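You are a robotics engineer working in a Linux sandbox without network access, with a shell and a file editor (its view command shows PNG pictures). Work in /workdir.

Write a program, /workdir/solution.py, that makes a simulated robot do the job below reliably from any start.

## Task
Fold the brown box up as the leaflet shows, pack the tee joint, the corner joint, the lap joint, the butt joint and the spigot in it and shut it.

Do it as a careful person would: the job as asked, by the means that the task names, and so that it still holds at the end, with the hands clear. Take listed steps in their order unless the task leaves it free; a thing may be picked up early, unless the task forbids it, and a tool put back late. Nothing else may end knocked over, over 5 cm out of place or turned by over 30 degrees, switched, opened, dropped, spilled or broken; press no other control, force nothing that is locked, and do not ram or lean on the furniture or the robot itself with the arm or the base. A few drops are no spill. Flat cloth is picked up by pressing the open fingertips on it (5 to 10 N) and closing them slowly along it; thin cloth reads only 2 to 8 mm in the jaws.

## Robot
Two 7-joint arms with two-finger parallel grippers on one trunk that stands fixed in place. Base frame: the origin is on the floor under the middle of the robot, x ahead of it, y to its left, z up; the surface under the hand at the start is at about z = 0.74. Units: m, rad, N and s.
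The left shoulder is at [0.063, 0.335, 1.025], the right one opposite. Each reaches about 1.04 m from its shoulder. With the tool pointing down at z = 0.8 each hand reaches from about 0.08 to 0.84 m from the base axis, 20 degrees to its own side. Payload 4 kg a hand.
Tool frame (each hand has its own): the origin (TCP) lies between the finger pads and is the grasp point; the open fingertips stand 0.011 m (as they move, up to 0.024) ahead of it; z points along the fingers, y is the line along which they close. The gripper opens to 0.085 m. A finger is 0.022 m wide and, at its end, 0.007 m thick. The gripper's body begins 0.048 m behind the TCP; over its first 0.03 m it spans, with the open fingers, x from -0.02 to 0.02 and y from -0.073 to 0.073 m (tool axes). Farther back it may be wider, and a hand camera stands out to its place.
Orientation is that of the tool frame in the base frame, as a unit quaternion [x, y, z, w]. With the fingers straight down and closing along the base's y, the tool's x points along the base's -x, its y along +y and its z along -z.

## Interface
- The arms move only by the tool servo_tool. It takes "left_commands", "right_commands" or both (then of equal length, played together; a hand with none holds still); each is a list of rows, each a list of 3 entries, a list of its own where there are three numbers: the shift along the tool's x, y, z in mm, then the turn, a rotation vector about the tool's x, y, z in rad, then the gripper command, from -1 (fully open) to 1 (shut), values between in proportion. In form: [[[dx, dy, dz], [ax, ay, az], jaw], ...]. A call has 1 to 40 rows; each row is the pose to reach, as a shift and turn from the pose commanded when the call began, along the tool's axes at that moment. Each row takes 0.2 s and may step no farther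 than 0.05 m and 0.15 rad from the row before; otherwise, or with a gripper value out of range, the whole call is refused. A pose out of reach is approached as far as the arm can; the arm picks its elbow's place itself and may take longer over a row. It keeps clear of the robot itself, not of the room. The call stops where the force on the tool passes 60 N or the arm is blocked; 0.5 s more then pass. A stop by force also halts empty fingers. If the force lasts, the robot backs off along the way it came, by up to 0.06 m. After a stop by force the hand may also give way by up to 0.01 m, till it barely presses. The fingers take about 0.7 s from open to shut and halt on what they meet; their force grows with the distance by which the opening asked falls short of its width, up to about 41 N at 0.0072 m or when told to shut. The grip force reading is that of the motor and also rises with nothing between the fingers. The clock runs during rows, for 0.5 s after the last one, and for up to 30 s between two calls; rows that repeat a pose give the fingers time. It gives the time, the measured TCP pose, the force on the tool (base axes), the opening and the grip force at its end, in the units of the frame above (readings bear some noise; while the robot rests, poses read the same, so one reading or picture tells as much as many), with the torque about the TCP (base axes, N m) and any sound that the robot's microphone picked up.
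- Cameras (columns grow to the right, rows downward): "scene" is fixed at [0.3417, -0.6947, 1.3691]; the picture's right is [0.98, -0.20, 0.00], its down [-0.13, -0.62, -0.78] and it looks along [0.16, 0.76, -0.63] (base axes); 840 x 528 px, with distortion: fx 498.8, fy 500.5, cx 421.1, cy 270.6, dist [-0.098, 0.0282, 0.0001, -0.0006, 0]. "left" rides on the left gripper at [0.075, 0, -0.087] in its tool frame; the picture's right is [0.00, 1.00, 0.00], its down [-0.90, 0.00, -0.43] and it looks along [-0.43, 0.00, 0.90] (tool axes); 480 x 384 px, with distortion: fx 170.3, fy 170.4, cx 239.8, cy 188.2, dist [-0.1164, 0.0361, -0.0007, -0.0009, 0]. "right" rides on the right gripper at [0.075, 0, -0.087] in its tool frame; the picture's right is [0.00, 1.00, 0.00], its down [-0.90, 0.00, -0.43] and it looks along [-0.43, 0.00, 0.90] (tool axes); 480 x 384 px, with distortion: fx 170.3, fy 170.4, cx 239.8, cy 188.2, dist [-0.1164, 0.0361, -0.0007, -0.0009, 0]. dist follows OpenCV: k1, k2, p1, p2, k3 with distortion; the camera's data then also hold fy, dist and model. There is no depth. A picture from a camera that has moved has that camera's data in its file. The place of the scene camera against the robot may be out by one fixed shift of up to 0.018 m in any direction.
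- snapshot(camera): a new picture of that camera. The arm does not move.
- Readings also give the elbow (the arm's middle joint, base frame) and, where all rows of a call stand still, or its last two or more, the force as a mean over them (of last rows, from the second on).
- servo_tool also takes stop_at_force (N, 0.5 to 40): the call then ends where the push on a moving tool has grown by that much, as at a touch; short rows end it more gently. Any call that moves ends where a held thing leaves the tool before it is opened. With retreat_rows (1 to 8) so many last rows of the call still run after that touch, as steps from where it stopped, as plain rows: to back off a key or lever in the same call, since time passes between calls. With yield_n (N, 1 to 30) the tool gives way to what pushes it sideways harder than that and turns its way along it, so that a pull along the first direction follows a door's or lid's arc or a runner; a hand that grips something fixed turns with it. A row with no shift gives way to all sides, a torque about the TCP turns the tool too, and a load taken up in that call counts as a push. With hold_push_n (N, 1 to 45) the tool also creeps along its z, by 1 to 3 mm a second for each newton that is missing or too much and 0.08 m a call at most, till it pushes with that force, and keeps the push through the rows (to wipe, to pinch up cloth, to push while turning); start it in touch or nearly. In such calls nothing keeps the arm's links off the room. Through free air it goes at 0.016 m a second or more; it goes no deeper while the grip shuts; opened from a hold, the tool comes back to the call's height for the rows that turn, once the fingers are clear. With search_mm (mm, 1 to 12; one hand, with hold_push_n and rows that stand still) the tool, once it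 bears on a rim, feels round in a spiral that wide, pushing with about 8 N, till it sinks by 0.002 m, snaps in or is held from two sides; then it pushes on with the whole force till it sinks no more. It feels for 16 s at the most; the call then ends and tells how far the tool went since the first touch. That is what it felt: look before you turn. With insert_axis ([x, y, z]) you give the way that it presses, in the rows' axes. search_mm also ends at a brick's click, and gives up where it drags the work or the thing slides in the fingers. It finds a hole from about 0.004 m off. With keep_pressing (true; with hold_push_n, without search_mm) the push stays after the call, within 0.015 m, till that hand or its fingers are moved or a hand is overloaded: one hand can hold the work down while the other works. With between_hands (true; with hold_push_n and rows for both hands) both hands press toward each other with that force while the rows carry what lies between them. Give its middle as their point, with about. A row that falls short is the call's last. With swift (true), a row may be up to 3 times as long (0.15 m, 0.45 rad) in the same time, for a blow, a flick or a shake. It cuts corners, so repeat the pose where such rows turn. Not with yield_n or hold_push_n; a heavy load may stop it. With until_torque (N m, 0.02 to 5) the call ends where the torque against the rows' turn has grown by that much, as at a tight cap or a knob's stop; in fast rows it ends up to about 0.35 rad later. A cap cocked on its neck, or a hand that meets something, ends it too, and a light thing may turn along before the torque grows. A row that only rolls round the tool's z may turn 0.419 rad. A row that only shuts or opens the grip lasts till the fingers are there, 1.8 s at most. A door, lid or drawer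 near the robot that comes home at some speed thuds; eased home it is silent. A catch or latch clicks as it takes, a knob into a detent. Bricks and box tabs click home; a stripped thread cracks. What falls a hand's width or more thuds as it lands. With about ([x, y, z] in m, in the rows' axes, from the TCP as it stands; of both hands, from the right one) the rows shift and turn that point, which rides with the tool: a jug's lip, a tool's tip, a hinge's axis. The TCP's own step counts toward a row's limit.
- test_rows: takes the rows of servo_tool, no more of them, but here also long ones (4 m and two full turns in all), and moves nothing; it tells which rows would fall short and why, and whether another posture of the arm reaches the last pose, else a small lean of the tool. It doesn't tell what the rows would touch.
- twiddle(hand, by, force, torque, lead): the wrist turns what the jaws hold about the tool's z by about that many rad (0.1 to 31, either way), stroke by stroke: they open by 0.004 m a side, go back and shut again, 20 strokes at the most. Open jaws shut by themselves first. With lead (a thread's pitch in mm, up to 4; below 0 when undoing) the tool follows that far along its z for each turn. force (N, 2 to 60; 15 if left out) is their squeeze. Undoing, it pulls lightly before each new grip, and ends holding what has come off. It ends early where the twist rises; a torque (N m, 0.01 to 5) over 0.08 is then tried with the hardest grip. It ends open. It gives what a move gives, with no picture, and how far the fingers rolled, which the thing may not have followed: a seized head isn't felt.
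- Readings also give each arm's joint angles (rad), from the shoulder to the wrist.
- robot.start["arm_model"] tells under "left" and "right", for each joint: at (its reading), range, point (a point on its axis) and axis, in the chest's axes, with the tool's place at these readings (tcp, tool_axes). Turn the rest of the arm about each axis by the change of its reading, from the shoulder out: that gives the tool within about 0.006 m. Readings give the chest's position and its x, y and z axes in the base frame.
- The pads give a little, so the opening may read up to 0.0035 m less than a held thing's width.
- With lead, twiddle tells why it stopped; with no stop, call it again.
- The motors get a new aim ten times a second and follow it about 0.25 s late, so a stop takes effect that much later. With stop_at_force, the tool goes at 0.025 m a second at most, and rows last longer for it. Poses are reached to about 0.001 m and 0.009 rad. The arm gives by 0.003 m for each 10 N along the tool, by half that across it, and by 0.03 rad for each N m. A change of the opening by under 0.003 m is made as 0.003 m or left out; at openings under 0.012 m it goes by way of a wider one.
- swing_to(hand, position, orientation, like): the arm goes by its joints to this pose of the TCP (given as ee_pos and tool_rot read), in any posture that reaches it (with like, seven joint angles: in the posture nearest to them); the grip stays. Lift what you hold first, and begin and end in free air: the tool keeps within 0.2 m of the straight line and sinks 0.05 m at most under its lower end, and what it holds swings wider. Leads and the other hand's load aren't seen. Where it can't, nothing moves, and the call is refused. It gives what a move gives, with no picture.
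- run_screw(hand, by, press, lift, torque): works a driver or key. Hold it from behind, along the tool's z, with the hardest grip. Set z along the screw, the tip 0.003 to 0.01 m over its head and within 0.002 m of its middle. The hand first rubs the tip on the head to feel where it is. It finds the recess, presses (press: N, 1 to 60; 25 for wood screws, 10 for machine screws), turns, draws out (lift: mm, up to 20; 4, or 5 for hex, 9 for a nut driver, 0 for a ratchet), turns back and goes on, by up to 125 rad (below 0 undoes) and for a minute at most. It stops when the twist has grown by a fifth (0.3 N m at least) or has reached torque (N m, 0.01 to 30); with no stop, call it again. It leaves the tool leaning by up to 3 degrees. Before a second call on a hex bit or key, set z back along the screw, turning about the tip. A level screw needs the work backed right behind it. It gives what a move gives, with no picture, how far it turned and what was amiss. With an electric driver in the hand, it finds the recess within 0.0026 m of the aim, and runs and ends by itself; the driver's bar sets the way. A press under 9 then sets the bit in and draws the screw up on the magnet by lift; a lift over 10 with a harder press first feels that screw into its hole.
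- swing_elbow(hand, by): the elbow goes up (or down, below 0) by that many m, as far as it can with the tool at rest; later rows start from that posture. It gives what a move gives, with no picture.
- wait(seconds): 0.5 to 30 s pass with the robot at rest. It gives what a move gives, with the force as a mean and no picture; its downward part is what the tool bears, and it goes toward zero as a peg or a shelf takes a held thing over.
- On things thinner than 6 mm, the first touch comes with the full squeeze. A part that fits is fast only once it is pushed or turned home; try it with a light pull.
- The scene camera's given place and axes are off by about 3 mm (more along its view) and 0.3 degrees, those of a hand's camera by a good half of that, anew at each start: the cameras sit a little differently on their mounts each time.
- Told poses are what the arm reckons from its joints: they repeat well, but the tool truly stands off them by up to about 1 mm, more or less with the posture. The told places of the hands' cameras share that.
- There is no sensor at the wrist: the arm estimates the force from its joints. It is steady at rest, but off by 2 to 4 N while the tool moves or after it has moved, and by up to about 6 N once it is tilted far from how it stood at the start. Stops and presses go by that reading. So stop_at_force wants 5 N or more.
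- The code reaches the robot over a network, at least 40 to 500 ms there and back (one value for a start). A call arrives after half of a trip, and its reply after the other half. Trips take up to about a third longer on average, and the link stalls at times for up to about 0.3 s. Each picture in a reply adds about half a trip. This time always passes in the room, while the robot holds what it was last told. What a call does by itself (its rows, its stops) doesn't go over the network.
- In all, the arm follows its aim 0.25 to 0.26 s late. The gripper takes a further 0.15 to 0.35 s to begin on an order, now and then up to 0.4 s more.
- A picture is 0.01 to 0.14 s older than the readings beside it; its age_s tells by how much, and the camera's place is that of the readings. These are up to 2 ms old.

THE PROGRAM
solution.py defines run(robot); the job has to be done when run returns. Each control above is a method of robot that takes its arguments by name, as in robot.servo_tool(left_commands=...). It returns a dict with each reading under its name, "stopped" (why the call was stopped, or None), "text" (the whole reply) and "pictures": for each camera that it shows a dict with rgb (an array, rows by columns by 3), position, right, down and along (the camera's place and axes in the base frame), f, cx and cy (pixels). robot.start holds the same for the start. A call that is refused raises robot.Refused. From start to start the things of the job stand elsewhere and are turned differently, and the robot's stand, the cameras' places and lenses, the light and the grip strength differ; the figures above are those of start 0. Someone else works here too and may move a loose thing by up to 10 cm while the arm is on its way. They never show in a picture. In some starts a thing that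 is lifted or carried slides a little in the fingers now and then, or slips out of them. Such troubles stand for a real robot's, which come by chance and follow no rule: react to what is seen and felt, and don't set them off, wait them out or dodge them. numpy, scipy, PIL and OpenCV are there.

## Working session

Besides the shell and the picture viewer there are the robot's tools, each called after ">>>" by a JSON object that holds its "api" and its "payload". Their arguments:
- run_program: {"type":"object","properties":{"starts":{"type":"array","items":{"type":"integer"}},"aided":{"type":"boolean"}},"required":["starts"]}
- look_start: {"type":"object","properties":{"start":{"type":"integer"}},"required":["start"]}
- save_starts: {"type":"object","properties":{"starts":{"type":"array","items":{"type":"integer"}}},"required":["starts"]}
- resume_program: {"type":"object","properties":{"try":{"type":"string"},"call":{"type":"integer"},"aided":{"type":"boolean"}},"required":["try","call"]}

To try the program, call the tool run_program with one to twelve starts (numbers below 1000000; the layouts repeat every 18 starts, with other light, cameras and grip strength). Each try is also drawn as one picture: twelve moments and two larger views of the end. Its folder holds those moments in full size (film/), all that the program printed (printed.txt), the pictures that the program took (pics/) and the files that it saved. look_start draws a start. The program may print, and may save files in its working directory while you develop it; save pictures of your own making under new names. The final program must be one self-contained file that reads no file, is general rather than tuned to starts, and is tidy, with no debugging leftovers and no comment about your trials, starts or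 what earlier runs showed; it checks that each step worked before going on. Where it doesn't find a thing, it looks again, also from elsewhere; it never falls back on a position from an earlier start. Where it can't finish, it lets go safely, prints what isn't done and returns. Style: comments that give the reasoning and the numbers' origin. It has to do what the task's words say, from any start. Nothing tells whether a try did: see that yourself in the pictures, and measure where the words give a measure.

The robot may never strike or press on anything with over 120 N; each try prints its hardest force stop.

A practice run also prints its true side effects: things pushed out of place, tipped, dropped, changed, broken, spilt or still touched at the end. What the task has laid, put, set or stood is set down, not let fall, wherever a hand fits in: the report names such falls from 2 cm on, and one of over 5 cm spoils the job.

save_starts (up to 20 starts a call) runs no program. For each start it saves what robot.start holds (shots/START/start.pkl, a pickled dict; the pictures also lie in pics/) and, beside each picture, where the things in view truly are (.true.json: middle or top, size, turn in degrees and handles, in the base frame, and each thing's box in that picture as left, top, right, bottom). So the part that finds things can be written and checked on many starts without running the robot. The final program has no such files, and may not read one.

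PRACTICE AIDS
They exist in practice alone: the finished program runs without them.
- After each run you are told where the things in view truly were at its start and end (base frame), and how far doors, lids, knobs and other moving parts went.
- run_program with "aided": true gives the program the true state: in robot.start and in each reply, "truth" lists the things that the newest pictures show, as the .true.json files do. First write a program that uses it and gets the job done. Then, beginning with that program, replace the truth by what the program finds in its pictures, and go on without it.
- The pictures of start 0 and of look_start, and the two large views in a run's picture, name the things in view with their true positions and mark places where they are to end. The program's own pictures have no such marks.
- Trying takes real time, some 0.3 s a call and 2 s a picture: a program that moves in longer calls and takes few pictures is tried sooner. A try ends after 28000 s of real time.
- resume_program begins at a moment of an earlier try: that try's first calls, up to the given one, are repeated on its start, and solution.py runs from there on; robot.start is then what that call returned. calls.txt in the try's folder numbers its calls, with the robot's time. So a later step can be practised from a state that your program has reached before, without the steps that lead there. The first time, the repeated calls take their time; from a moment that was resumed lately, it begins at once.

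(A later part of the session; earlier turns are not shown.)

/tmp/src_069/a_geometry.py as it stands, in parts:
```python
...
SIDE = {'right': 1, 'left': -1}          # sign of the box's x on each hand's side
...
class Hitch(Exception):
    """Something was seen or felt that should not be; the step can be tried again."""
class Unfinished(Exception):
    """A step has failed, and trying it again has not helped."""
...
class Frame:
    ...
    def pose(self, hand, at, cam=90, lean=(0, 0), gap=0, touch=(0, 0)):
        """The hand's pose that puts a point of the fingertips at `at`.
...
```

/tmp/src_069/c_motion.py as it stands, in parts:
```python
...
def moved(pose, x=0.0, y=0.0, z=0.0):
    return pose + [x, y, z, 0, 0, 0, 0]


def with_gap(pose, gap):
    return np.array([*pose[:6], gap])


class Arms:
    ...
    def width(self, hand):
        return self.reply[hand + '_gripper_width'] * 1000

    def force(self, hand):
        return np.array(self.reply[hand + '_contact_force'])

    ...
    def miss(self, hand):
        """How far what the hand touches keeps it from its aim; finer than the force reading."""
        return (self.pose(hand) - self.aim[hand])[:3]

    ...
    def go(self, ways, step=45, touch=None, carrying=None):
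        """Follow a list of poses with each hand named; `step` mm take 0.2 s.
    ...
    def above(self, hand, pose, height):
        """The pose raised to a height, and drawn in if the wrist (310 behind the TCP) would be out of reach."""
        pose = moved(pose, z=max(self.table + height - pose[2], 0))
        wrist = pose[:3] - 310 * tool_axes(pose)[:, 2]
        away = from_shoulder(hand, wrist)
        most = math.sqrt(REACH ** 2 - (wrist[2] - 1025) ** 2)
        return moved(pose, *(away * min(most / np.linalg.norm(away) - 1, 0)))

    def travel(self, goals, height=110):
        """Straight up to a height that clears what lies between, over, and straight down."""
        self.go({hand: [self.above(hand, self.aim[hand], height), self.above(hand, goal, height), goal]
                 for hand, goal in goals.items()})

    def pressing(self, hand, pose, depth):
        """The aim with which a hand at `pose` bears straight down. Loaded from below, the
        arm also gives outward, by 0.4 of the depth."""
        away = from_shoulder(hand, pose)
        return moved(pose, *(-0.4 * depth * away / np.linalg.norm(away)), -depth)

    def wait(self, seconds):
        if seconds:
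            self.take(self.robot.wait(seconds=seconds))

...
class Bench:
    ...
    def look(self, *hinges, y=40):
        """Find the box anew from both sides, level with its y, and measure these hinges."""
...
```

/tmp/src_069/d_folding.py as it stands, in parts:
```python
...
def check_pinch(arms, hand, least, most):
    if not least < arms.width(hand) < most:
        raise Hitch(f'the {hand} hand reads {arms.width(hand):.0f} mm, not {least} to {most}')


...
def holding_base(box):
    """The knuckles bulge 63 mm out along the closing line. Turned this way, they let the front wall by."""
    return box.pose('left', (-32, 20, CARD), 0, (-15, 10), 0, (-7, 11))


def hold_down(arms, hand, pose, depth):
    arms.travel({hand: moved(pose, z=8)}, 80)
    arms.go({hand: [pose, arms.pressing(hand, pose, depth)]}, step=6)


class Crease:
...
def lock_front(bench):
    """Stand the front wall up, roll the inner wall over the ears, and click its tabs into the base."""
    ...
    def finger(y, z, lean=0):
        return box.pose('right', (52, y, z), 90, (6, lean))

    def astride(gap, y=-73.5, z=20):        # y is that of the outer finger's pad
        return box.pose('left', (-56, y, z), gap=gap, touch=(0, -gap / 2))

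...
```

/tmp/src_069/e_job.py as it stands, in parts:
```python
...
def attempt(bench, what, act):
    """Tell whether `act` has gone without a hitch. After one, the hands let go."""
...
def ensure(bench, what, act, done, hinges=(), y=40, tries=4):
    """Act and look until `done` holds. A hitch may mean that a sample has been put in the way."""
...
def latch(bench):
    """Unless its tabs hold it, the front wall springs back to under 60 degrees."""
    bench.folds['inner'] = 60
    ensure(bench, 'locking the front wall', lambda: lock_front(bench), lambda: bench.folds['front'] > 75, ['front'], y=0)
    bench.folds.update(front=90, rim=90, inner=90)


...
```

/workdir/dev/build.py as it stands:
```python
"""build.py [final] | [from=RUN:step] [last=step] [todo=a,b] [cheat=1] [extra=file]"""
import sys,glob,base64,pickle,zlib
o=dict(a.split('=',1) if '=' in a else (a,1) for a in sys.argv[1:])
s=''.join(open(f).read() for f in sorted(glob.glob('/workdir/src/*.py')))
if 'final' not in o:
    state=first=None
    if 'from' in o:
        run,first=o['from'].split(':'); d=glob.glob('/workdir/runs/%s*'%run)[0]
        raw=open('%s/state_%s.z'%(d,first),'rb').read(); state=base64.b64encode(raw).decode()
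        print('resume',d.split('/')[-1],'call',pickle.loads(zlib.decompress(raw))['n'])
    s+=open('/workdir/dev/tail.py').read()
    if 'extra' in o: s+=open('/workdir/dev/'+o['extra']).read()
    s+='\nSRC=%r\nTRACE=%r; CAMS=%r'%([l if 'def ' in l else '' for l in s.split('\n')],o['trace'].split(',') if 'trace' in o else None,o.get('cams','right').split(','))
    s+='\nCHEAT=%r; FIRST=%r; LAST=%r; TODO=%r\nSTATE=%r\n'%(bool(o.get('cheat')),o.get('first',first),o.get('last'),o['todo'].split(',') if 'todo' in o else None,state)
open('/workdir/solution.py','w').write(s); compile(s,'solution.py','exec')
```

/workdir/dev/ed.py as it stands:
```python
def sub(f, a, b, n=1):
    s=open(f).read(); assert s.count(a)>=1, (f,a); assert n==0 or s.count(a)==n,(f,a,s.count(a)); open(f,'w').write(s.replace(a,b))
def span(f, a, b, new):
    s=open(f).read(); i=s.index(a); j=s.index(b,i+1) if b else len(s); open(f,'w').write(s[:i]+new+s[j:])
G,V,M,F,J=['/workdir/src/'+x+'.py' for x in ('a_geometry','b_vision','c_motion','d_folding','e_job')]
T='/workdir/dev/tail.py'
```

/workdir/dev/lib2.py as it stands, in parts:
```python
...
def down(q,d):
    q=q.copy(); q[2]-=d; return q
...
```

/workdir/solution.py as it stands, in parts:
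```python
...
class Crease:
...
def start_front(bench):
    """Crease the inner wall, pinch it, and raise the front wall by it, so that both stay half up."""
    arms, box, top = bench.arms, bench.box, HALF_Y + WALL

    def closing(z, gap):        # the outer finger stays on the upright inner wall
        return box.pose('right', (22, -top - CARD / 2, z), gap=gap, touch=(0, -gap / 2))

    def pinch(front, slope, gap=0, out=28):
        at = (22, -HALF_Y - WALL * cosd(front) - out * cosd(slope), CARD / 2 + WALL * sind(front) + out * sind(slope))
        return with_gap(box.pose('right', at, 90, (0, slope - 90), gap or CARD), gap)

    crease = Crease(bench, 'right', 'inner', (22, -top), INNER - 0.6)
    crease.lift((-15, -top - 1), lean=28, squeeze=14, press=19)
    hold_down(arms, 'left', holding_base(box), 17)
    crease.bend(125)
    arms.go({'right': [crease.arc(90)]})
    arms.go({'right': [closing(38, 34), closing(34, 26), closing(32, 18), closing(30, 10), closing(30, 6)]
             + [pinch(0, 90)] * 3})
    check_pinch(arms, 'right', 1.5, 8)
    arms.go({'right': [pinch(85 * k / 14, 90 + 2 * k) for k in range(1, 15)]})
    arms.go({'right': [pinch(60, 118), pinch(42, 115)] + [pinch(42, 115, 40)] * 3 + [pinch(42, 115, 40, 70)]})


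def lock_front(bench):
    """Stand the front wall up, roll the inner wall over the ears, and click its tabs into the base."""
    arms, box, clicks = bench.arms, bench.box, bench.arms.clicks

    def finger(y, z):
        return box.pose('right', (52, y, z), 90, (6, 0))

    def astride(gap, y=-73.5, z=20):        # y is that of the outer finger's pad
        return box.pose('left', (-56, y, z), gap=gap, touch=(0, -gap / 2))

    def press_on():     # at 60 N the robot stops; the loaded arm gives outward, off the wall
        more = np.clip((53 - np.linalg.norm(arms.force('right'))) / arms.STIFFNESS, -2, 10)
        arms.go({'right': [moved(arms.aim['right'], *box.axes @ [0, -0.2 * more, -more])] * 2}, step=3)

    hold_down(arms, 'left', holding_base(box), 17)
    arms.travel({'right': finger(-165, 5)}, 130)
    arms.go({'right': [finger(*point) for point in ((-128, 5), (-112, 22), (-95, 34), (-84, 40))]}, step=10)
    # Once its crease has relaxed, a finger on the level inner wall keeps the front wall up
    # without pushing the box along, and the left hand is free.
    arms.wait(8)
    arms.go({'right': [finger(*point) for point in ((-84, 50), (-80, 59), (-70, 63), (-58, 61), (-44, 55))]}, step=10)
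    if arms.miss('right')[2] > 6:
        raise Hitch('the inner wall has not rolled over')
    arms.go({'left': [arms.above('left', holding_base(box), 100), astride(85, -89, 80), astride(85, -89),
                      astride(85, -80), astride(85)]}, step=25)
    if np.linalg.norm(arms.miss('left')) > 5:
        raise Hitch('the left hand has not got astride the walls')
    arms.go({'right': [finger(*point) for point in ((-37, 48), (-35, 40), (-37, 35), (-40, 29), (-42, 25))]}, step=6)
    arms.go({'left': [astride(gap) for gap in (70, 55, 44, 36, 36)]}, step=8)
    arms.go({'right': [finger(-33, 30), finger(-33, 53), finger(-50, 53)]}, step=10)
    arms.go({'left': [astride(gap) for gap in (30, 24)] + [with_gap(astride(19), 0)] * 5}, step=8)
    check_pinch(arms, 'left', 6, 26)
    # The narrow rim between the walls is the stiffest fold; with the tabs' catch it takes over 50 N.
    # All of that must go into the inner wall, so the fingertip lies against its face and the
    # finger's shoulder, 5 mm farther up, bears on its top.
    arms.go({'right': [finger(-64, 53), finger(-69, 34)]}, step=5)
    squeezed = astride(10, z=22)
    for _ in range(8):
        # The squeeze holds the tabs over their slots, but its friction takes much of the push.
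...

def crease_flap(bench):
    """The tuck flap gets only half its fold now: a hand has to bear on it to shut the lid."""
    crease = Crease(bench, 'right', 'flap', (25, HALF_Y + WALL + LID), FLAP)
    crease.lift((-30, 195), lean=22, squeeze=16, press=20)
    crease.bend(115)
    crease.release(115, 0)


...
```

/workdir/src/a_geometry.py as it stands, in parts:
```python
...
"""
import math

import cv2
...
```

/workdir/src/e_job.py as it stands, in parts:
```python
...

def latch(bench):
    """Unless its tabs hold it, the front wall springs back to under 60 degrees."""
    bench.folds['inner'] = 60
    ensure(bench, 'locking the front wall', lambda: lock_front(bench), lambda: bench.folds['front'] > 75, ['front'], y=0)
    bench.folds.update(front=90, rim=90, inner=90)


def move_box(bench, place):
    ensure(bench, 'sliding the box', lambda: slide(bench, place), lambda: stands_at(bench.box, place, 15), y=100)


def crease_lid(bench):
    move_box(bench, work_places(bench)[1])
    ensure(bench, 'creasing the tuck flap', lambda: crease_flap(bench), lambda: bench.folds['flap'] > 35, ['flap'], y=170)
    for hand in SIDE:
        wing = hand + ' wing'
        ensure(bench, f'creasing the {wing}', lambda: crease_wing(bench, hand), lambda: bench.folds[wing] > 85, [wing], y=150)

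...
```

>>> {"api": "resume_program", "payload": {"try": "063_start133", "call": 146, "aided": true}}

```text
start 133: the program ran to its end; ended at 465 s after 86 calls; force stops 0; side effects: none; picture: runs/074_start133/film.png
truly, at the start (base frame, m): brown box middle [0.562, -0.051, 0.741], turned 76.0 degrees; tee joint middle [0.687, 0.141, 0.75], turned 90.0 degrees; brown box inside top [0.56, -0.051, 0.743], turned 76.0 degrees; corner joint middle [0.577, 0.23, 0.75], turned -91.0 degrees; lap joint middle [0.727, 0.284, 0.748], turned -115.0 degrees; butt joint middle [0.575, -0.299, 0.747], turned 91.0 degrees; spigot middle [0.704, -0.315, 0.75], turned -10.0 degrees; brown box left side middle [0.532, -0.173, 0.741], turned to 0.0 degrees (shut 90.0, open 0.0); brown box left back ear middle [0.439, -0.15, 0.741], turned to 0.0 degrees (shut 90.0, open 0.0); brown box left front ear middle [0.626, -0.197, 0.741], turned to -0.0 degrees (shut 90.0, open 0.0); brown box left lid wing middle [0.351, -0.117, 0.741], turned to 0.0 degrees (shut 90.0, open 0.0); brown box right back ear middle [0.5, 0.093, 0.741], turned to 0.0 degrees (shut 90.0, open 0.0); brown box right lid wing middle [0.406, 0.106, 0.741], turned to 0.0 degrees (shut 90.0, open 0.0); brown box back wall middle [0.469, -0.028, 0.741], turned to -0.0 degrees (shut 90.0, open 0.0); brown box front wall middle [0.655, -0.074, 0.741], turned to -0.0 degrees (shut 90.0, open 0.0); brown box right side middle [0.592, 0.071, 0.741], turned to -0.0 degrees (shut 90.0, open 0.0)
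truly, at the end (base frame, m): brown box middle [0.519, 0.007, 0.742], turned -90.0 degrees; tee joint middle [0.84, 0.074, 0.75], turned 148.0 degrees; brown box inside top [0.521, 0.007, 0.743], turned -90.0 degrees; corner joint middle [0.599, 0.313, 0.75], turned -91.0 degrees; lap joint middle [0.727, 0.284, 0.748], turned -115.0 degrees; butt joint middle [0.575, -0.299, 0.747], turned 91.0 degrees; spigot middle [0.704, -0.315, 0.75], turned -10.0 degrees; brown box left side middle [0.52, 0.108, 0.766], turned to 91.5 degrees (shut 90.0, open 0.0); brown box right side middle [0.519, -0.094, 0.766], turned to 91.5 degrees (shut 90.0, open 0.0); brown box left back ear middle [0.589, 0.081, 0.765], turned to 88.4 degrees (shut 90.0, open 0.0); brown box right front ear middle [0.45, -0.064, 0.765], turned to 88.5 degrees (shut 90.0, open 0.0); brown box right back ear middle [0.589, -0.067, 0.765], turned to 87.3 degrees (shut 90.0, open 0.0); brown box inner wall middle [0.443, 0.007, 0.789], turned to 76.6 degrees (shut 90.0, open 0.0); brown box wall top middle [0.419, 0.007, 0.783], turned to 44.7 degrees (shut 90.0, open 0.0); brown box front wall middle [0.433, 0.007, 0.761], turned to 52.3 degrees (shut 90.0, open 0.0); brown box back wall middle [0.615, 0.007, 0.742], turned to -0.0 degrees (shut 90.0, open 0.0)
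truly, parts that move: brown box left side turns from 90 (shut) to 0 (open) degrees: 0 at the start, 0 to 92 on the way, 91.5 at the end; brown box left back ear turns from 90 (shut) to 0 (open) degrees: 0 at the start, 0 to 89 on the way, 88.4 at the end; brown box left front ear turns from 90 (shut) to 0 (open) degrees: -0 at the start, -0 to 90.3 on the way, 88.9 at the end; brown box left lid wing turns from 90 (shut) to 0 (open) degrees: 0 at the start, 0 to 0 on the way, 0 at the end; brown box right back ear turns from 90 (shut) to 0 (open) degrees: 0 at the start, 0 to 87.8 on the way, 87.3 at the end; brown box right lid wing turns from 90 (shut) to 0 (open) degrees: 0 at the start, 0 to 0 on the way, 0 at the end; brown box back wall turns from 90 (shut) to 0 (open) degrees: -0 at the start, -0 to 0.1 on the way, -0 at the end; brown box front wall turns from 90 (shut) to 0 (open) degrees: -0 at the start, -0 to 90.7 on the way, 52.3 at the end
Not done: locking the front wall has not worked
```

```bash
cd /workdir; cat runs/074_start133/log.txt | cut -c1-170 | sed -n 8,50p
```

```text
 163 lock_front:30 r m[-1  0  0] F[1 2 0] w0.0 l m[ 0  0 -1] F[ 0 -1 -1] w13.7 [519   1   0] tilt front=91 rim=42 inner=129
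 165 lock_front:35 r m[-2  7 15] F[ 5  6 24] w0.0 l m[-1 -4 -4] F[-3 -4 -6] w9.5 [517   1  -1] tilt front=91 rim=57 inner=123
 168 lock_front:41 r m[-3  8 25] F[ 5  3 41] w0.0 l m[2 3 8] F[-3  0 11] w9.2 [515   2   0] tilt front=90 rim=61 inner=119
 170 lock_front:42 r m[-3  8 24] F[ 6  4 39] w0.0 l m[ 0 -1 -1] F[0 0 2] w15.1 [514   2   0] tilt front=89 rim=73 inner=96
 175 lock_front:41 r m[-3 10 31] F[ 6  2 50] w0.0 l m[ 3  4 15] F[ 0  2 29] w15.1 [514   3   0]  front=89 rim=77 inner=92
 177 lock_front:42 r m[-3  9 31] F[ 6  2 51] w0.0 l m[ 0 -1 -1] F[1 1 2] w15.7 [514   3   0]  front=89 rim=77 inner=93
 182 lock_front:41 r m[-4 10 31] F[ 6  2 52] w0.0 l m[ 4  4 15] F[ 0  1 29] w15.1 [514   3   0]  front=89 rim=77 inner=92
 184 lock_front:42 r m[-4 10 31] F[ 6  1 52] w0.0 l m[ 0 -1 -1] F[0 1 1] w15.7 [514   3   0]  front=89 rim=77 inner=92
 189 lock_front:41 r m[-4 10 32] F[ 6  2 52] w0.0 l m[ 4  4 15] F[ 0  3 29] w15.1 [514   4   0]  front=89 rim=77 inner=92
 191 lock_front:42 r m[-4 10 32] F[ 6  1 52] w0.0 l m[ 0 -1 -1] F[1 1 0] w15.7 [514   4   0]  front=89 rim=77 inner=92
 196 lock_front:41 r m[-4 10 32] F[ 5  2 52] w0.0 l m[ 3  4 15] F[-1  2 28] w15.1 [514   4   0]  front=89 rim=78 inner=91
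 198 lock_front:42 r m[-4  9 32] F[ 5  2 52] w0.0 l m[ 0 -1  0] F[ 1  2 -1] w15.7 [514   4   0]  front=89 rim=78 inner=91
 203 lock_front:41 r m[-5  9 32] F[ 5  2 51] w0.0 l m[ 4  4 15] F[ 1  3 27] w15.7 [514   4   0]  front=89 rim=78 inner=90
 205 lock_front:42 r m[-5  9 32] F[ 5  2 52] w0.0 l m[ 0 -1 -1] F[ 0  1 -1] w16.0 [514   4   0]  front=89 rim=78 inner=91
 210 lock_front:41 r m[-5  9 32] F[ 6  2 53] w0.0 l m[ 3  4 15] F[-1  2 27] w15.7 [514   5   0]  front=89 rim=79 inner=90
 212 lock_front:42 r m[-5  9 32] F[ 5  2 54] w0.0 l m[ 0 -1 -1] F[1 2 0] w15.7 [514   5   0]  front=89 rim=78 inner=90
 217 lock_front:41 r m[-5 10 32] F[ 4  1 53] w0.0 l m[ 4  4 15] F[-1  1 28] w15.7 [513   5   0]  front=89 rim=79 inner=89
 219 lock_front:42 r m[-5 10 32] F[ 4  1 54] w0.0 l m[ 0 -1  0] F[1 1 1] w16.0 [513   5   0]  front=89 rim=79 inner=90
 223 lock_front:48 r m[-1  0  0] F[ 1  1 -1] w0.0 l m[ 0 -1  0] F[1 0 2] w15.7 [514   5   0]  front=89 rim=66 inner=102
 225 lock_front:49 r m[-1  0  0] F[ 1  1 -1] w0.0 l m[ 0 -1 -1] F[0 2 2] w30.4 [513   5   0]  front=87 rim=57 inner=96
look 230 t=460 [521.5   7.5] -0.5 front=35 n 301 18 | err [2.5 0.5] -0.5  front=52 rim=45 inner=77 rs=92 rbe=87 rfe=88 ls=92 lbe=88 lfe=89
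Not done: locking the front wall has not worked 
real 168
```

```bash
cd /workdir; python3 - <<'E'
exec(open('/workdir/dev/ed.py').read())
span(F,"    arms.go({'left': [astride(gap) for gap in (30, 24)]","def crease_flap",'''    arms.go({'left': [astride(30, z=17), astride(24, z=14)] + [with_gap(astride(17, z=12), 0)] * 5}, step=8)
    check_pinch(arms, 'left', 6, 26)
    # The narrow rim between the walls is the stiffest fold; with the tabs' catch it takes over 50 N.
    # All of that must go into the inner wall, so the fingertip lies against its face and the
    # finger's shoulder, 5 mm farther up, bears on its top.
    arms.go({'right': [finger(-64, 53), finger(-69, 32)]}, step=5)
    squeezed = with_gap(astride(10, z=12), 0)
    for _ in range(8):
        # The squeeze holds the tabs over their slots, but its friction takes much of the push.
        # So the left hand bears down too, and then eases its grip.
        arms.go({'left': [squeezed] * 5})
        if arms.width('left') > 11:     # the tabs have come down beside the slots and are wedged there
            press(25)
        press(53)
        arms.go({'left': ([arms.pressing('left', squeezed, 16)] * 3 + [squeezed]) * 2}, step=8)
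        press(53)
        arms.go({'left': [with_gap(squeezed, 13)] * 5})
        if arms.clicks >= clicks + 2:
            bench.folds.update(front=90, rim=90, inner=90)
            break
        press(53)
        arms.wait(3)
    arms.go({'right': [arms.pose('right'), moved(arms.pose('right'), z=50)]}, step=15)
    arms.go({'left': [with_gap(squeezed, 30)] * 4})


''')
span(F,"    def press_on():","    hold_down(arms, 'left', holding_base(box), 17)\n    arms.travel({'right': finger(-165","""    def press(force):       # the loaded arm gives outward, off the wall; at 60 N the robot stops
        more = np.clip((force - np.linalg.norm(arms.force('right'))) / arms.STIFFNESS, -14, 10)
        arms.go({'right': [moved(arms.aim['right'], *box.axes @ [0, -0.2 * more, -more])] * 2}, step=3)

""")
E
python3 dev/build.py from=063_start133:latch last=latch trace=lock_front,press
```

```text
resume 063_start133 call 146
```

>>> {"api": "resume_program", "payload": {"try": "063_start133", "call": 146, "aided": true}}

```text
start 133: the program ran to its end; ended at 394 s after 51 calls; force stops 0; side effects: none; picture: runs/075_start133/film.png
truly, at the start (base frame, m): brown box middle [0.562, -0.051, 0.741], turned 76.0 degrees; tee joint middle [0.687, 0.141, 0.75], turned 90.0 degrees; brown box inside top [0.56, -0.051, 0.743], turned 76.0 degrees; corner joint middle [0.577, 0.23, 0.75], turned -91.0 degrees; lap joint middle [0.727, 0.284, 0.748], turned -115.0 degrees; butt joint middle [0.575, -0.299, 0.747], turned 91.0 degrees; spigot middle [0.704, -0.315, 0.75], turned -10.0 degrees; brown box left side middle [0.532, -0.173, 0.741], turned to 0.0 degrees (shut 90.0, open 0.0); brown box left back ear middle [0.439, -0.15, 0.741], turned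 to 0.0 degrees (shut 90.0, open 0.0); brown box left front ear middle [0.626, -0.197, 0.741], turned to -0.0 degrees (shut 90.0, open 0.0); brown box left lid wing middle [0.351, -0.117, 0.741], turned to 0.0 degrees (shut 90.0, open 0.0); brown box right back ear middle [0.5, 0.093, 0.741], turned to 0.0 degrees (shut 90.0, open 0.0); brown box right lid wing middle [0.406, 0.106, 0.741], turned to 0.0 degrees (shut 90.0, open 0.0); brown box back wall middle [0.469, -0.028, 0.741], turned to -0.0 degrees (shut 90.0, open 0.0); brown box front wall middle [0.655, -0.074, 0.741], turned to -0.0 degrees (shut 90.0, open 0.0); brown box right side middle [0.592, 0.071, 0.741], turned to -0.0 degrees (shut 90.0, open 0.0)
truly, at the end (base frame, m): brown box middle [0.515, 0.003, 0.742], turned -90.0 degrees; tee joint middle [0.84, 0.074, 0.75], turned 148.0 degrees; brown box inside top [0.517, 0.003, 0.743], turned -90.0 degrees; corner joint middle [0.599, 0.313, 0.75], turned -91.0 degrees; lap joint middle [0.727, 0.284, 0.748], turned -115.0 degrees; butt joint middle [0.575, -0.299, 0.747], turned 91.0 degrees; spigot middle [0.704, -0.315, 0.75], turned -10.0 degrees; brown box left side middle [0.515, 0.104, 0.766], turned to 91.4 degrees (shut 90.0, open 0.0); brown box right side middle [0.515, -0.098, 0.766], turned to 91.4 degrees (shut 90.0, open 0.0); brown box left back ear middle [0.584, 0.077, 0.765], turned to 88.7 degrees (shut 90.0, open 0.0); brown box right back ear middle [0.584, -0.071, 0.765], turned to 87.5 degrees (shut 90.0, open 0.0); brown box wall top middle [0.446, 0.003, 0.789], turned to 93.1 degrees (shut 90.0, open 0.0); brown box inner wall middle [0.45, 0.003, 0.766], turned to 86.0 degrees (shut 90.0, open 0.0); brown box front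 wall middle [0.443, 0.003, 0.766], turned to 89.4 degrees (shut 90.0, open 0.0); brown box back wall middle [0.611, 0.003, 0.742], turned to -0.2 degrees (shut 90.0, open 0.0); brown box right lid wing middle [0.704, -0.113, 0.742], turned to 0.1 degrees (shut 90.0, open 0.0)
truly, parts that move: brown box left side turns from 90 (shut) to 0 (open) degrees: 0 at the start, 0 to 92 on the way, 91.4 at the end; brown box left back ear turns from 90 (shut) to 0 (open) degrees: 0 at the start, 0 to 89 on the way, 88.7 at the end; brown box left front ear turns from 90 (shut) to 0 (open) degrees: -0 at the start, -0 to 90.1 on the way, 89.6 at the end; brown box left lid wing turns from 90 (shut) to 0 (open) degrees: 0 at the start, 0 to 0 on the way, 0 at the end; brown box right back ear turns from 90 (shut) to 0 (open) degrees: 0 at the start, 0 to 87.8 on the way, 87.5 at the end; brown box right lid wing turns from 90 (shut) to 0 (open) degrees: 0 at the start, 0 to 0.1 on the way, 0.1 at the end; brown box back wall turns from 90 (shut) to 0 (open) degrees: -0 at the start, -0.8 to 0.1 on the way, -0.2 at the end; brown box front wall turns from 90 (shut) to 0 (open) degrees: -0 at the start, -0 to 90.7 on the way, 89.4 at the end
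```

```bash
cd /workdir; cat runs/075_start133/log.txt | cut -c1-170 | sed -n 8,50p
```

```text
 163 lock_front:30 r m[-1  0  0] F[1 1 0] w0.0 l m[ 0 -1 -1] F[ 1 -1  1] w10.4 [520   2   0]  front=91 rim=52 inner=126
 165 lock_front:35 r m[-2  9 17] F[ 3  7 25] w0.0 l m[ 0 -2 -1] F[ 1 -4  0] w9.2 [518   1  -1] tilt front=91 rim=58 inner=122
 167 lock_front:40 r m[-2  8 17] F[ 3  6 25] w0.0 l m[0 0 0] F[3 2 0] w9.2 [518   1   0] tilt front=91 rim=59 inner=121
 169 press:2 r m[-2 10 27] F[ 7  4 44] w0.0 l m[0 0 0] F[2 2 0] w9.2 [517   1   0] tilt front=90 rim=59 inner=120
 171 lock_front:44 r m[-3 11 26] F[ 6  5 42] w0.0 l m[-1 -1 -2] F[1 2 0] w9.2 [517   2   0] tilt front=90 rim=70 inner=110
 173 press:2 r m[-3 12 31] F[ 8  4 51] w0.0 l m[-1 -1 -2] F[0 2 0] w9.2 [517   2   0]  front=90 rim=70 inner=110
 175 lock_front:46 r m[-3 11 31] F[ 7  3 51] w0.0 l m[-1 -2  0] F[ 1  1 -1] w13.1 [516   2   0] tilt front=90 rim=73 inner=105
 177 press:2 r m[-3 11 31] F[ 7  3 51] w0.0 l m[-1 -2  0] F[1 1 0] w13.1 [516   2   0] tilt front=90 rim=74 inner=105
  HEARD 180 click, click
 180 lock_front:40 r m[-4 12 29] F[ 5  5 46] w0.0 l m[ 0 -2  0] F[ 0 -1  0] w9.5 [516   3   0] tilt front=90 rim=91 inner=90
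 182 press:2 r m[-4 12 32] F[ 6  4 52] w0.0 l m[ 0 -2  0] F[ 0 -1  0] w9.5 [516   3   0] tilt front=90 rim=92 inner=88
 184 lock_front:44 r m[-4 12 32] F[ 6  5 52] w0.0 l m[-1 -2 -1] F[ 0 -1  0] w9.5 [516   3   0]  front=90 rim=95 inner=86
 186 press:2 r m[-4 12 32] F[ 6  5 52] w0.0 l m[ 0 -2 -1] F[ 0 -1  0] w9.5 [516   3   0]  front=90 rim=95 inner=86
 188 lock_front:46 r m[-4 12 32] F[ 6  4 53] w0.0 l m[ 0 -1  0] F[1 0 0] w13.1 [516   3   0] tilt front=90 rim=95 inner=85
 190 lock_front:52 r m[-1  0  1] F[ 3  0 -2] w0.0 l m[ 0 -1  0] F[1 0 0] w13.1 [515   3   0]  front=89 rim=93 inner=86
 192 lock_front:53 r m[-1  0  1] F[ 3  0 -2] w0.0 l m[ 0 -1  0] F[1 0 0] w30.4 [515   3   0]  front=89 rim=93 inner=86
look 197 t=394 [516.8   3.1] -0.5 front=86 n 394 0 | err [1.8 0.1] -0.5  front=89 rim=93 inner=86 rs=91 rbe=88 rfe=90 ls=91 lbe=89 lfe=90
real 82
```

```bash
cd /workdir; tail -3 runs/074_start133/calls.txt | cut -c1-200; cat > dev/e30.py <<'E'

def relatch(bench):
    a = bench.arms
    for h in SIDE: a.aim[h] = with_gap(a.pose(h), 85)
    bench.folds.update(front=52, rim=40, inner=80)
    bench.look('front', y=0)
    ensure(bench, 'locking the front wall', lambda: lock_front(bench), lambda: bench.folds['front'] > 75, ['front'], y=0)
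E
python3 dev/build.py from=063_start133:latch todo=relatch extra=e30.py trace=lock_front,press
```

```text
230 459.8 s snapshot
231 462.4 s servo_tool
232 464.8 s servo_tool
resume 063_start133 call 146
```

>>> {"api": "resume_program", "payload": {"try": "074_start133", "call": 232, "aided": true}}

```text
start 133: the program ran to its end; ended at 571 s after 63 calls; force stops 0; side effects: none; picture: runs/076_start133/film.png
truly, at the start (base frame, m): brown box middle [0.562, -0.051, 0.741], turned 76.0 degrees; tee joint middle [0.687, 0.141, 0.75], turned 90.0 degrees; brown box inside top [0.56, -0.051, 0.743], turned 76.0 degrees; corner joint middle [0.577, 0.23, 0.75], turned -91.0 degrees; lap joint middle [0.727, 0.284, 0.748], turned -115.0 degrees; butt joint middle [0.575, -0.299, 0.747], turned 91.0 degrees; spigot middle [0.704, -0.315, 0.75], turned -10.0 degrees; brown box left side middle [0.532, -0.173, 0.741], turned to 0.0 degrees (shut 90.0, open 0.0); brown box left back ear middle [0.439, -0.15, 0.741], turned to 0.0 degrees (shut 90.0, open 0.0); brown box left front ear middle [0.626, -0.197, 0.741], turned to -0.0 degrees (shut 90.0, open 0.0); brown box left lid wing middle [0.351, -0.117, 0.741], turned to 0.0 degrees (shut 90.0, open 0.0); brown box right back ear middle [0.5, 0.093, 0.741], turned to 0.0 degrees (shut 90.0, open 0.0); brown box right lid wing middle [0.406, 0.106, 0.741], turned to 0.0 degrees (shut 90.0, open 0.0); brown box back wall middle [0.469, -0.028, 0.741], turned to -0.0 degrees (shut 90.0, open 0.0); brown box front wall middle [0.655, -0.074, 0.741], turned to -0.0 degrees (shut 90.0, open 0.0); brown box right side middle [0.592, 0.071, 0.741], turned to -0.0 degrees (shut 90.0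, open 0.0)
truly, at the end (base frame, m): brown box middle [0.577, 0.008, 0.746], turned -91.0 degrees; brown box inside top [0.578, 0.007, 0.748], turned -91.0 degrees; corner joint middle [0.599, 0.313, 0.75], turned -91.0 degrees; lap joint middle [0.727, 0.284, 0.748], turned -115.0 degrees; butt joint middle [0.575, -0.299, 0.747], turned 91.0 degrees; spigot middle [0.704, -0.315, 0.75], turned -10.0 degrees; brown box left side middle [0.576, 0.113, 0.77], turned to 80.1 degrees (shut 90.0, open 0.0); brown box right side middle [0.574, -0.095, 0.77], turned to 87.9 degrees (shut 90.0, open 0.0); brown box left front ear middle [0.495, 0.088, 0.769], turned to 64.5 degrees (shut 90.0, open 0.0); brown box left back ear middle [0.645, 0.086, 0.779], turned to 88.2 degrees (shut 90.0, open 0.0); brown box right back ear middle [0.644, -0.069, 0.775], turned to 87.0 degrees (shut 90.0, open 0.0); brown box right front ear middle [0.505, -0.065, 0.767], turned to 87.6 degrees (shut 90.0, open 0.0); brown box inner wall middle [0.463, 0.009, 0.78], turned to 61.2 degrees (shut 90.0, open 0.0); brown box front wall middle [0.482, 0.009, 0.747], turned to 17.4 degrees (shut 90.0, open 0.0); brown box wall top middle [0.456, 0.009, 0.756], turned to 36.9 degrees (shut 90.0, open 0.0); brown box back wall middle [0.672, 0.006, 0.752], turned to -0.1 degrees (shut 90.0, open 0.0)
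truly, parts that move: brown box left side turns from 90 (shut) to 0 (open) degrees: 0 at the start, 0 to 92 on the way, 80.1 at the end; brown box left back ear turns from 90 (shut) to 0 (open) degrees: 0 at the start, 0 to 89 on the way, 88.2 at the end; brown box left front ear turns from 90 (shut) to 0 (open) degrees: -0 at the start, -0 to 90.3 on the way, 64.5 at the end; brown box left lid wing turns from 90 (shut) to 0 (open) degrees: 0 at the start, 0 to 0 on the way, 0 at the end; brown box right back ear turns from 90 (shut) to 0 (open) degrees: 0 at the start, 0 to 87.8 on the way, 87 at the end; brown box right lid wing turns from 90 (shut) to 0 (open) degrees: 0 at the start, 0 to 0 on the way, 0 at the end; brown box back wall turns from 90 (shut) to 0 (open) degrees: -0 at the start, -1.8 to 0.7 on the way, -0.1 at the end; brown box front wall turns from 90 (shut) to 0 (open) degrees: -0 at the start, -0 to 90.7 on the way, 17.4 at the end
While locking the front wall: the left hand reads 26 mm, not 6 to 26
Not done: the box does not look as it should
```

```bash
cd /workdir; cat runs/076_start133/log.txt | cut -c1-170 | sed -n 1,50p
```

```text
== relatch 146 real 0
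look 150 t=467 [521.3   7.8] -0.5 front=49 n 414 0 | err [2.3 0.8] -0.5  front=52 rim=45 inner=77 rs=92 rbe=87 rfe=88 ls=92 lbe=88 lfe=89
 154 lock_front:16 r m[ 0 -3  0] F[ 1 -8 -1] w0.0 l m[ 3  5 15] F[ 2  3 24] w0.0 [519   7   0]  front=90 rim=45 inner=76
 157 lock_front:20 r m[0 0 0] F[2 1 0] w0.0 l m[ 3  5 15] F[ 2  3 24] w0.0 [519   7   0]  front=52 rim=45 inner=76
 159 lock_front:23 r m[0 0 0] F[0 1 1] w0.0 l m[-1 -1  1] F[ 1 -1  2] w85.1 [559   3  -2] tilt front=12 rim=54 inner=82
 161 lock_front:27 r m[-3  6 19] F[ 2  1 29] w0.0 l m[-1 -1  1] F[ 1 -1  2] w85.1 [559   3  -2] tilt front=12 rim=52 inner=82
 163 lock_front:28 r m[-4  5 19] F[ 1  1 30] w0.0 l m[-1 -1  1] F[-1  0  2] w34.4 [559   3  -2] tilt front=9 inner=85 lfe=72
 165 lock_front:29 r m[0 1 1] F[2 0 0] w0.0 l m[ 0 -1  1] F[1 0 1] w34.4 [560   1  -3] tilt front=6 rim=46 inner=84 lfe=67
 167 lock_front:30 r m[0 0 1] F[ 2  0 -1] w0.0 l m[0 1 7] F[ 0  2 11] w26.5 [563   4   0] tilt front=5 rim=47 inner=69 back=-2 lfe=53
While locking the front wall: the left hand reads 26 mm, not 6 to 26
look 175 t=517 [525.2   8.2] -0.6 front=116 n 63 58 | err [-51.8   0.2] 0.4 tilt front=17 rim=47 inner=61 rs=88 rbe=87 rfe=88 ls=80 lbe=88 lfe=64
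survey 187 [558.2   7.7 739.8] -0.7 limits 382.5 800.0 [ 577. -302.] [603. 315.] [ 703. -313.] [732. 287.]
look 191 t=541 [550.1   7.8] -0.9 front=73 n 178 34 | err [-26.9  -0.2] 0.1 tilt front=17 rim=37 inner=61 rs=88 rbe=87 rfe=88 ls=80 lbe=88 lfe=64
survey 203 [558.2   7.6 739.8] -0.8 limits 382.5 800.0 [ 577. -302.] [604. 315.] [ 703. -313.] [732. 287.]
  aim off left [-1.7 -0.5 -0.6  0.2 -0.4 -0.1  0. ]
look 207 t=566 [551.    7.5] -1.1 front=72 n 186 34 | err [-26.   -0.5] -0.1 tilt front=17 rim=37 inner=61 rs=88 rbe=87 rfe=88 ls=80 lbe=88 lfe=64
Not done: the box does not look as it should 
real 107
```

```bash
cd /workdir; python3 - <<'E'
exec(open('/workdir/dev/ed.py').read())
sub(F,"""    arms.go({'right': [finger(*point) for point in ((-84, 50), (-80, 59), (-70, 63), (-58, 61), (-44, 55))]}, step=10)
    if arms.miss('right')[2] > 6:
        raise Hitch('the inner wall has not rolled over')
""","""    if bench.folds.get('rim'):      # an earlier try has left the inner wall sloping down: hold the ridge
        arms.go({'right': [finger(*point) for point in ((-83, 48), (-79, 52), (-72, 52), (-70, 49))]}, step=3)
    else:
        arms.go({'right': [finger(*point) for point in ((-84, 50), (-80, 59), (-70, 63), (-58, 61), (-44, 55))]}, step=10)
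        if arms.miss('right')[2] > 6:
            raise Hitch('the inner wall has not rolled over')
""")
sub(F,"""    arms.go({'right': [finger(*point) for point in ((-37, 48), (-35, 40)""","""    if bench.folds.get('rim'):
        arms.go({'right': [finger(-70, 60), finger(-44, 55)]}, step=10)
    arms.go({'right': [finger(*point) for point in ((-37, 48), (-35, 40)""")
E
python3 dev/build.py from=063_start133:latch todo=relatch extra=e30.py trace=lock_front
```

```text
resume 063_start133 call 146
```

>>> {"api": "resume_program", "payload": {"try": "074_start133", "call": 232, "aided": true}}

```text
start 133: the program ran to its end; ended at 544 s after 45 calls; force stops 0; side effects: none; picture: runs/077_start133/film.png
truly, at the start (base frame, m): brown box middle [0.562, -0.051, 0.741], turned 76.0 degrees; tee joint middle [0.687, 0.141, 0.75], turned 90.0 degrees; brown box inside top [0.56, -0.051, 0.743], turned 76.0 degrees; corner joint middle [0.577, 0.23, 0.75], turned -91.0 degrees; lap joint middle [0.727, 0.284, 0.748], turned -115.0 degrees; butt joint middle [0.575, -0.299, 0.747], turned 91.0 degrees; spigot middle [0.704, -0.315, 0.75], turned -10.0 degrees; brown box left side middle [0.532, -0.173, 0.741], turned to 0.0 degrees (shut 90.0, open 0.0); brown box left back ear middle [0.439, -0.15, 0.741], turned to 0.0 degrees (shut 90.0, open 0.0); brown box left front ear middle [0.626, -0.197, 0.741], turned to -0.0 degrees (shut 90.0, open 0.0); brown box left lid wing middle [0.351, -0.117, 0.741], turned to 0.0 degrees (shut 90.0, open 0.0); brown box right back ear middle [0.5, 0.093, 0.741], turned to 0.0 degrees (shut 90.0, open 0.0); brown box right lid wing middle [0.406, 0.106, 0.741], turned to 0.0 degrees (shut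 90.0, open 0.0); brown box back wall middle [0.469, -0.028, 0.741], turned to -0.0 degrees (shut 90.0, open 0.0); brown box front wall middle [0.655, -0.074, 0.741], turned to -0.0 degrees (shut 90.0, open 0.0); brown box right side middle [0.592, 0.071, 0.741], turned to -0.0 degrees (shut 90.0, open 0.0)
truly, at the end (base frame, m): brown box middle [0.53, 0.007, 0.742], turned -91.0 degrees; tee joint middle [0.857, 0.075, 0.75], turned 160.0 degrees; brown box inside top [0.531, 0.007, 0.743], turned -91.0 degrees; corner joint middle [0.599, 0.313, 0.75], turned -91.0 degrees; lap joint middle [0.727, 0.284, 0.748], turned -115.0 degrees; butt joint middle [0.575, -0.299, 0.747], turned 91.0 degrees; spigot middle [0.704, -0.315, 0.75], turned -10.0 degrees; brown box inner wall middle [0.448, 0.008, 0.797], turned to 77.8 degrees (shut 90.0, open 0.0); brown box right side middle [0.528, -0.094, 0.766], turned to 91.9 degrees (shut 90.0, open 0.0); brown box right front ear middle [0.46, -0.063, 0.765], turned to 88.6 degrees (shut 90.0, open 0.0); brown box left side middle [0.531, 0.108, 0.766], turned to 91.9 degrees (shut 90.0, open 0.0); brown box front wall middle [0.443, 0.008, 0.761], turned to 52.4 degrees (shut 90.0, open 0.0); brown box right back ear middle [0.598, -0.068, 0.765], turned to 87.2 degrees (shut 90.0, open 0.0); brown box left back ear middle [0.6, 0.08, 0.765], turned to 88.4 degrees (shut 90.0, open 0.0); brown box back wall middle [0.626, 0.006, 0.742], turned to -0.1 degrees (shut 90.0, open 0.0); brown box right lid wing middle [0.717, -0.111, 0.742], turned to 0.4 degrees (shut 90.0, open 0.0)
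truly, parts that move: brown box left side turns from 90 (shut) to 0 (open) degrees: 0 at the start, 0 to 92 on the way, 91.9 at the end; brown box left back ear turns from 90 (shut) to 0 (open) degrees: 0 at the start, 0 to 88.4 on the way, 88.4 at the end; brown box left front ear turns from 90 (shut) to 0 (open) degrees: -0 at the start, -0 to 89.1 on the way, 89.1 at the end; brown box left lid wing turns from 90 (shut) to 0 (open) degrees: 0 at the start, 0 to 0 on the way, 0 at the end; brown box right back ear turns from 90 (shut) to 0 (open) degrees: 0 at the start, 0 to 87.3 on the way, 87.2 at the end; brown box right lid wing turns from 90 (shut) to 0 (open) degrees: 0 at the start, 0 to 0.4 on the way, 0.4 at the end; brown box back wall turns from 90 (shut) to 0 (open) degrees: -0 at the start, -0.6 to 0.8 on the way, -0.1 at the end; brown box front wall turns from 90 (shut) to 0 (open) degrees: -0 at the start, -0 to 91 on the way, 52.4 at the end
While locking the front wall: the left hand reads 48 mm, not 6 to 26
Not done: locking the front wall has not worked
```

```bash
cd /workdir; cat runs/077_start133/log.txt | cut -c1-170 | sed -n 1,50p
```

```text
== relatch 146 real 0
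look 150 t=467 [521.4   7.3] -0.5 front=48 n 395 0 | err [2.4 0.3] -0.5  front=52 rim=45 inner=77 rs=92 rbe=87 rfe=88 ls=92 lbe=88
 154 lock_front:16 r m[ 0 -3 -1] F[ 0 -6 -2] w0.0 l m[ 2  4 15] F[ 0  1 24] w0.0 [519   7   0]  front=90 rim=45 inner=76
 157 lock_front:21 r m[ 0 -5  3] F[ 5 -9  8] w0.0 l m[ 2  4 15] F[ 1  2 24] w0.0 [520   7   0]  front=91 rim=49 inner=76 rfe=100
  moved 158-160 tee jo [840.  74.] [844.  75. 750.] 
 159 lock_front:26 r m[-1  0  3] F[ 2 -2  7] w0.0 l m[-1 -1  0] F[1 0 1] w84.8 [524   8   0]  front=91 rim=50 inner=76 rfe=94
  moved 160-162 tee jo [844.  75.] [856.  75. 750.] 
 161 lock_front:31 r m[0 0 0] F[ 2  2 -1] w0.0 l m[-1 -1  0] F[ 1 -1  1] w85.1 [538   6   0] tilt front=67 rim=45 inner=76
 163 lock_front:32 r m[-1  7 23] F[ 6  0 39] w0.0 l m[-1 -2  0] F[1 0 1] w84.8 [539   6   0]  front=70 rim=33 inner=90
 165 lock_front:33 r m[-2  7 22] F[ 5  0 37] w0.0 l m[-1  4 -2] F[ 3 10 -1] w48.8 [535   9   2]  front=73 rim=17 inner=106 rfe=97
 167 lock_front:34 r m[0 0 0] F[0 2 0] w0.0 l m[-1 -1  0] F[ 0  0 -1] w48.8 [529   7   1] tilt front=73 rim=16 inner=106 rfe=97
 169 lock_front:35 r m[0 0 0] F[0 2 1] w0.0 l m[0 3 5] F[0 5 7] w48.4 [523   6   0]  front=73 rim=16 inner=107 rfe=96
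While locking the front wall: the left hand reads 48 mm, not 6 to 26
look 177 t=518 [531.4   7.2] -1.1 front=44 n 416 0 | err [1.4 0.2] -0.1  front=52 rim=23 inner=78 rs=92 rbe=87 rfe=89 ls=92 lbe=88 lfe=89
survey 189 [531.9   6.6 739.8] -1.0 limits 382.5 835.0 [ 577. -302.] [604. 315.] [ 703. -313.] [732. 287.]
Not done: locking the front wall has not worked 
real 85
```

```bash
cd /workdir; python3 - <<'E'
exec(open('/workdir/dev/ed.py').read())
span(F,"def lock_front(bench):","def crease_flap",'''def front_finger(box, y, z):
    """The shut right hand at the front wall, over the right tab."""
    return box.pose('right', (52, y, z), 90, (6, 0))


def astride(box, gap, y=-73.5, z=20):
    """The left hand across the front wall, over the left tab; y is that of the outer finger's pad."""
    return box.pose('left', (-56, y, z), gap=gap, touch=(0, -gap / 2))


def roll_front(bench):
    """Stand the front wall up, roll the inner wall over the ears, and pinch the two together."""
    arms, box = bench.arms, bench.box

    def finger(*points, step=10):
        arms.go({'right': [front_finger(box, *point) for point in points]}, step)

    hold_down(arms, 'left', holding_base(box), 17)
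    arms.travel({'right': front_finger(box, -165, 5)}, 130)
    finger((-128, 5), (-112, 22), (-95, 34), (-84, 40))
    # Once its crease has relaxed, a finger on the level inner wall keeps the front wall up
    # without pushing the box along, and the left hand is free.
    arms.wait(8)
    finger((-84, 50), (-80, 59), (-70, 63), (-58, 61), (-44, 55))
    if arms.miss('right')[2] > 6:
        raise Hitch('the inner wall has not rolled over')
    arms.go({'left': [arms.above('left', holding_base(box), 100), astride(box, 85, -89, 80), astride(box, 85, -89),
                      astride(box, 85, -80), astride(box, 85)]}, step=25)
    if np.linalg.norm(arms.miss('left')) > 5:
        raise Hitch('the left hand has not got astride the walls')
    # The inner wall must slope steeply before it is pinched, or its edge would jam on the pad.
    finger((-37, 48), (-35, 40), (-37, 35), (-40, 29), (-42, 25), step=6)
    arms.go({'left': [astride(box, gap) for gap in (70, 55, 44, 36, 36)]}, step=8)
    finger((-33, 30), (-33, 56))
    arms.go({'left': [astride(box, 30, z=17), astride(box, 24, z=14)] + [with_gap(astride(box, 15, z=12), 0)] * 5}, step=8)
    check_pinch(arms, 'left', 6, 26)


def bear_on_rim(bench, force):
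    """Press the inner wall down. All the force must go into it and none into the front wall, so the
    fingertip lies against its face, and the finger's shoulder, 5 mm farther up, bears on its top."""
    arms, box = bench.arms, bench.box
    if not 40 < arms.pose('right')[2] - front_finger(box, 0, 0)[2] < 51.3:      # slipped off, or above the top
        way = ((-50, 56), (-50, 52), (-64, 52), (-69, 32))
        arms.go({'right': [arms.pose('right'), *(front_finger(box, *point) for point in way)]}, step=5)
    more = np.clip((force - np.linalg.norm(arms.force('right'))) / arms.STIFFNESS, -14, 10)
    push = box.axes @ [0, -0.2 * more, -more]       # the loaded arm gives toward the lid, off the wall
    arms.go({'right': [moved(arms.aim['right'], *push)] * 2}, step=3)


def click_front(bench):
    """Click the inner wall's tabs into the base. With the stiff, narrow rim to be folded too, that
    takes about 50 N, close to the 60 N at which the robot stops."""
    arms, pinch, wanted = bench.arms, with_gap(astride(bench.box, 10, z=12), 0), bench.arms.clicks + 2
    for _ in range(8):
        # The pinch holds the tabs over their slots, but its friction takes much of the push.
        # So the left hand bears down too, and then eases its grip.
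        with contextlib.suppress(Hitch):        # a stop by force costs only the round
            arms.go({'left': [pinch] * 5})
            if arms.width('left') > 11:         # the tabs may be wedged on the base, beside the slots
                bear_on_rim(bench, 25)
            bear_on_rim(bench, 53)
            arms.go({'left': ([arms.pressing('left', pinch, 16)] * 3 + [pinch]) * 2}, step=8)
            bear_on_rim(bench, 53)
            arms.go({'left': [with_gap(pinch, 13)] * 5})
        if arms.clicks >= wanted:
            break
        arms.wait(3)        # the rim's crease relaxes
    arms.go({'right': [arms.pose('right'), moved(arms.pose('right'), z=50)]}, step=15)
    arms.go({'left': [with_gap(pinch, 30)] * 4})


''')
span(J,"def latch(bench):","def move_box",'''def latch(bench):
    """Unless its tabs hold it, the front wall springs back to under 60 degrees."""
    bench.folds['inner'] = 60
    for _ in range(3):
        if attempt(bench, 'rolling the inner wall over', lambda: roll_front(bench)):
            click_front(bench)
            bench.folds.update(rim=90, inner=90)
            bench.look('front', y=0)
            if abs(bench.folds['front'] - 90) > 12:
                break
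            bench.folds['front'] = 90
            return
        bench.look('front', 'inner', y=-60)
    raise Unfinished('the front wall is not locked')


''')
sub(G,"import math\n","import contextlib\nimport math\n")
E
grep -n "def go" -A3 src/c_motion.py | head; python3 dev/build.py from=067_start140:latch last=latch trace=click_front,bear_on_rim
```

```text
36:    def go_home(self):
37-        """Put each arm in the one posture whose joints have room for all the folds."""
38-        for hand in (*SIDE, *SIDE):     # an arm that was in the other's way has gone by the second round
39-            if hand not in self.aim:
--
87:    def go(self, ways, step=45, touch=None, carrying=None):
88-        """Follow a list of poses with each hand named; `step` mm take 0.2 s.
89-
90-        With `touch` (N) the move ends at a touch, and tells whether it did. `carrying` names
resume 067_start140 call 115
```

>>> {"api": "resume_program", "payload": {"try": "067_start140", "call": 115, "aided": true}}

```text
start 140: the program ran to its end; ended at 340 s after 44 calls; force stops 0; side effects: none; picture: runs/078_start140/film.png
truly, at the start (base frame, m): brown box middle [0.578, -0.008, 0.741], turned -173.0 degrees; tee joint middle [0.452, 0.393, 0.75], turned 24.0 degrees; brown box inside top [0.578, -0.009, 0.743], turned -173.0 degrees; corner joint middle [0.422, 0.314, 0.75], turned -174.0 degrees; lap joint middle [0.67, 0.331, 0.748], turned 171.0 degrees; butt joint middle [0.648, -0.369, 0.747], turned 52.0 degrees; spigot middle [0.438, -0.251, 0.75], turned -126.0 degrees; brown box inner wall middle [0.559, 0.141, 0.741], turned to -0.0 degrees (shut 90.0, open 0.0); brown box right back ear middle [0.465, -0.118, 0.741], turned to 0.0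 degrees (shut 90.0, open 0.0); brown box right lid wing middle [0.487, -0.21, 0.741], turned to 0.0 degrees (shut 90.0, open 0.0); brown box wall top middle [0.562, 0.114, 0.741], turned to -0.0 degrees (shut 90.0, open 0.0); brown box right side middle [0.453, -0.023, 0.741], turned to 0.0 degrees (shut 90.0, open 0.0); brown box front wall middle [0.566, 0.087, 0.741], turned to -0.0 degrees (shut 90.0, open 0.0); brown box back wall middle [0.59, -0.103, 0.741], turned to -0.0 degrees (shut 90.0, open 0.0); brown box lid middle [0.601, -0.193, 0.741], turned to 0.0 degrees (shut 90.0, open 0.0); brown box left front ear middle [0.69, 0.105, 0.741], turned to -0.0 degrees (shut 90.0, open 0.0)
truly, at the end (base frame, m): brown box middle [0.449, 0.001, 0.742], turned -91.0 degrees; tee joint middle [0.452, 0.393, 0.75], turned 24.0 degrees; brown box inside top [0.45, 0.001, 0.743], turned -91.0 degrees; corner joint middle [0.422, 0.314, 0.75], turned -174.0 degrees; lap joint middle [0.67, 0.331, 0.748], turned 171.0 degrees; butt joint middle [0.648, -0.369, 0.747], turned 52.0 degrees; spigot middle [0.406, -0.283, 0.75], turned -126.0 degrees; brown box left side middle [0.451, 0.101, 0.766], turned to 91.5 degrees (shut 90.0, open 0.0); brown box right side middle [0.447, -0.1, 0.766], turned to 91.4 degrees (shut 90.0, open 0.0); brown box right back ear middle [0.514, -0.075, 0.765], turned to 92.2 degrees (shut 90.0, open 0.0); brown box left back ear middle [0.519, 0.073, 0.765], turned to 89.0 degrees (shut 90.0, open 0.0); brown box wall top middle [0.38, 0.002, 0.789], turned to 93.0 degrees (shut 90.0, open 0.0); brown box inner wall middle [0.384, 0.002, 0.766], turned to 86.1 degrees (shut 90.0, open 0.0); brown box front wall middle [0.377, 0.002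, 0.766], turned to 89.4 degrees (shut 90.0, open 0.0); brown box back wall middle [0.544, -0.001, 0.742], turned to -0.1 degrees (shut 90.0, open 0.0); brown box right lid wing middle [0.636, -0.118, 0.742], turned to 0.1 degrees (shut 90.0, open 0.0)
truly, parts that move: brown box inner wall turns from 90 (shut) to 0 (open) degrees: -0 at the start, -0.1 to 133.6 on the way, 86.1 at the end; brown box right back ear turns from 90 (shut) to 0 (open) degrees: 0 at the start, -60.5 to 172 on the way, 92.2 at the end; brown box right lid wing turns from 90 (shut) to 0 (open) degrees: 0 at the start, 0 to 0.1 on the way, 0.1 at the end; brown box wall top turns from 90 (shut) to 0 (open) degrees: -0 at the start, -0.4 to 95.1 on the way, 93 at the end; brown box right side turns from 90 (shut) to 0 (open) degrees: 0 at the start, -0.1 to 155.2 on the way, 91.4 at the end; brown box front wall turns from 90 (shut) to 0 (open) degrees: -0 at the start, -0.3 to 90.7 on the way, 89.4 at the end; brown box back wall turns from 90 (shut) to 0 (open) degrees: -0 at the start, -0.2 to 0.2 on the way, -0.1 at the end; brown box lid turns from 90 (shut) to 0 (open) degrees: 0 at the start, 0 to 0.4 on the way, 0.1 at the end
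```

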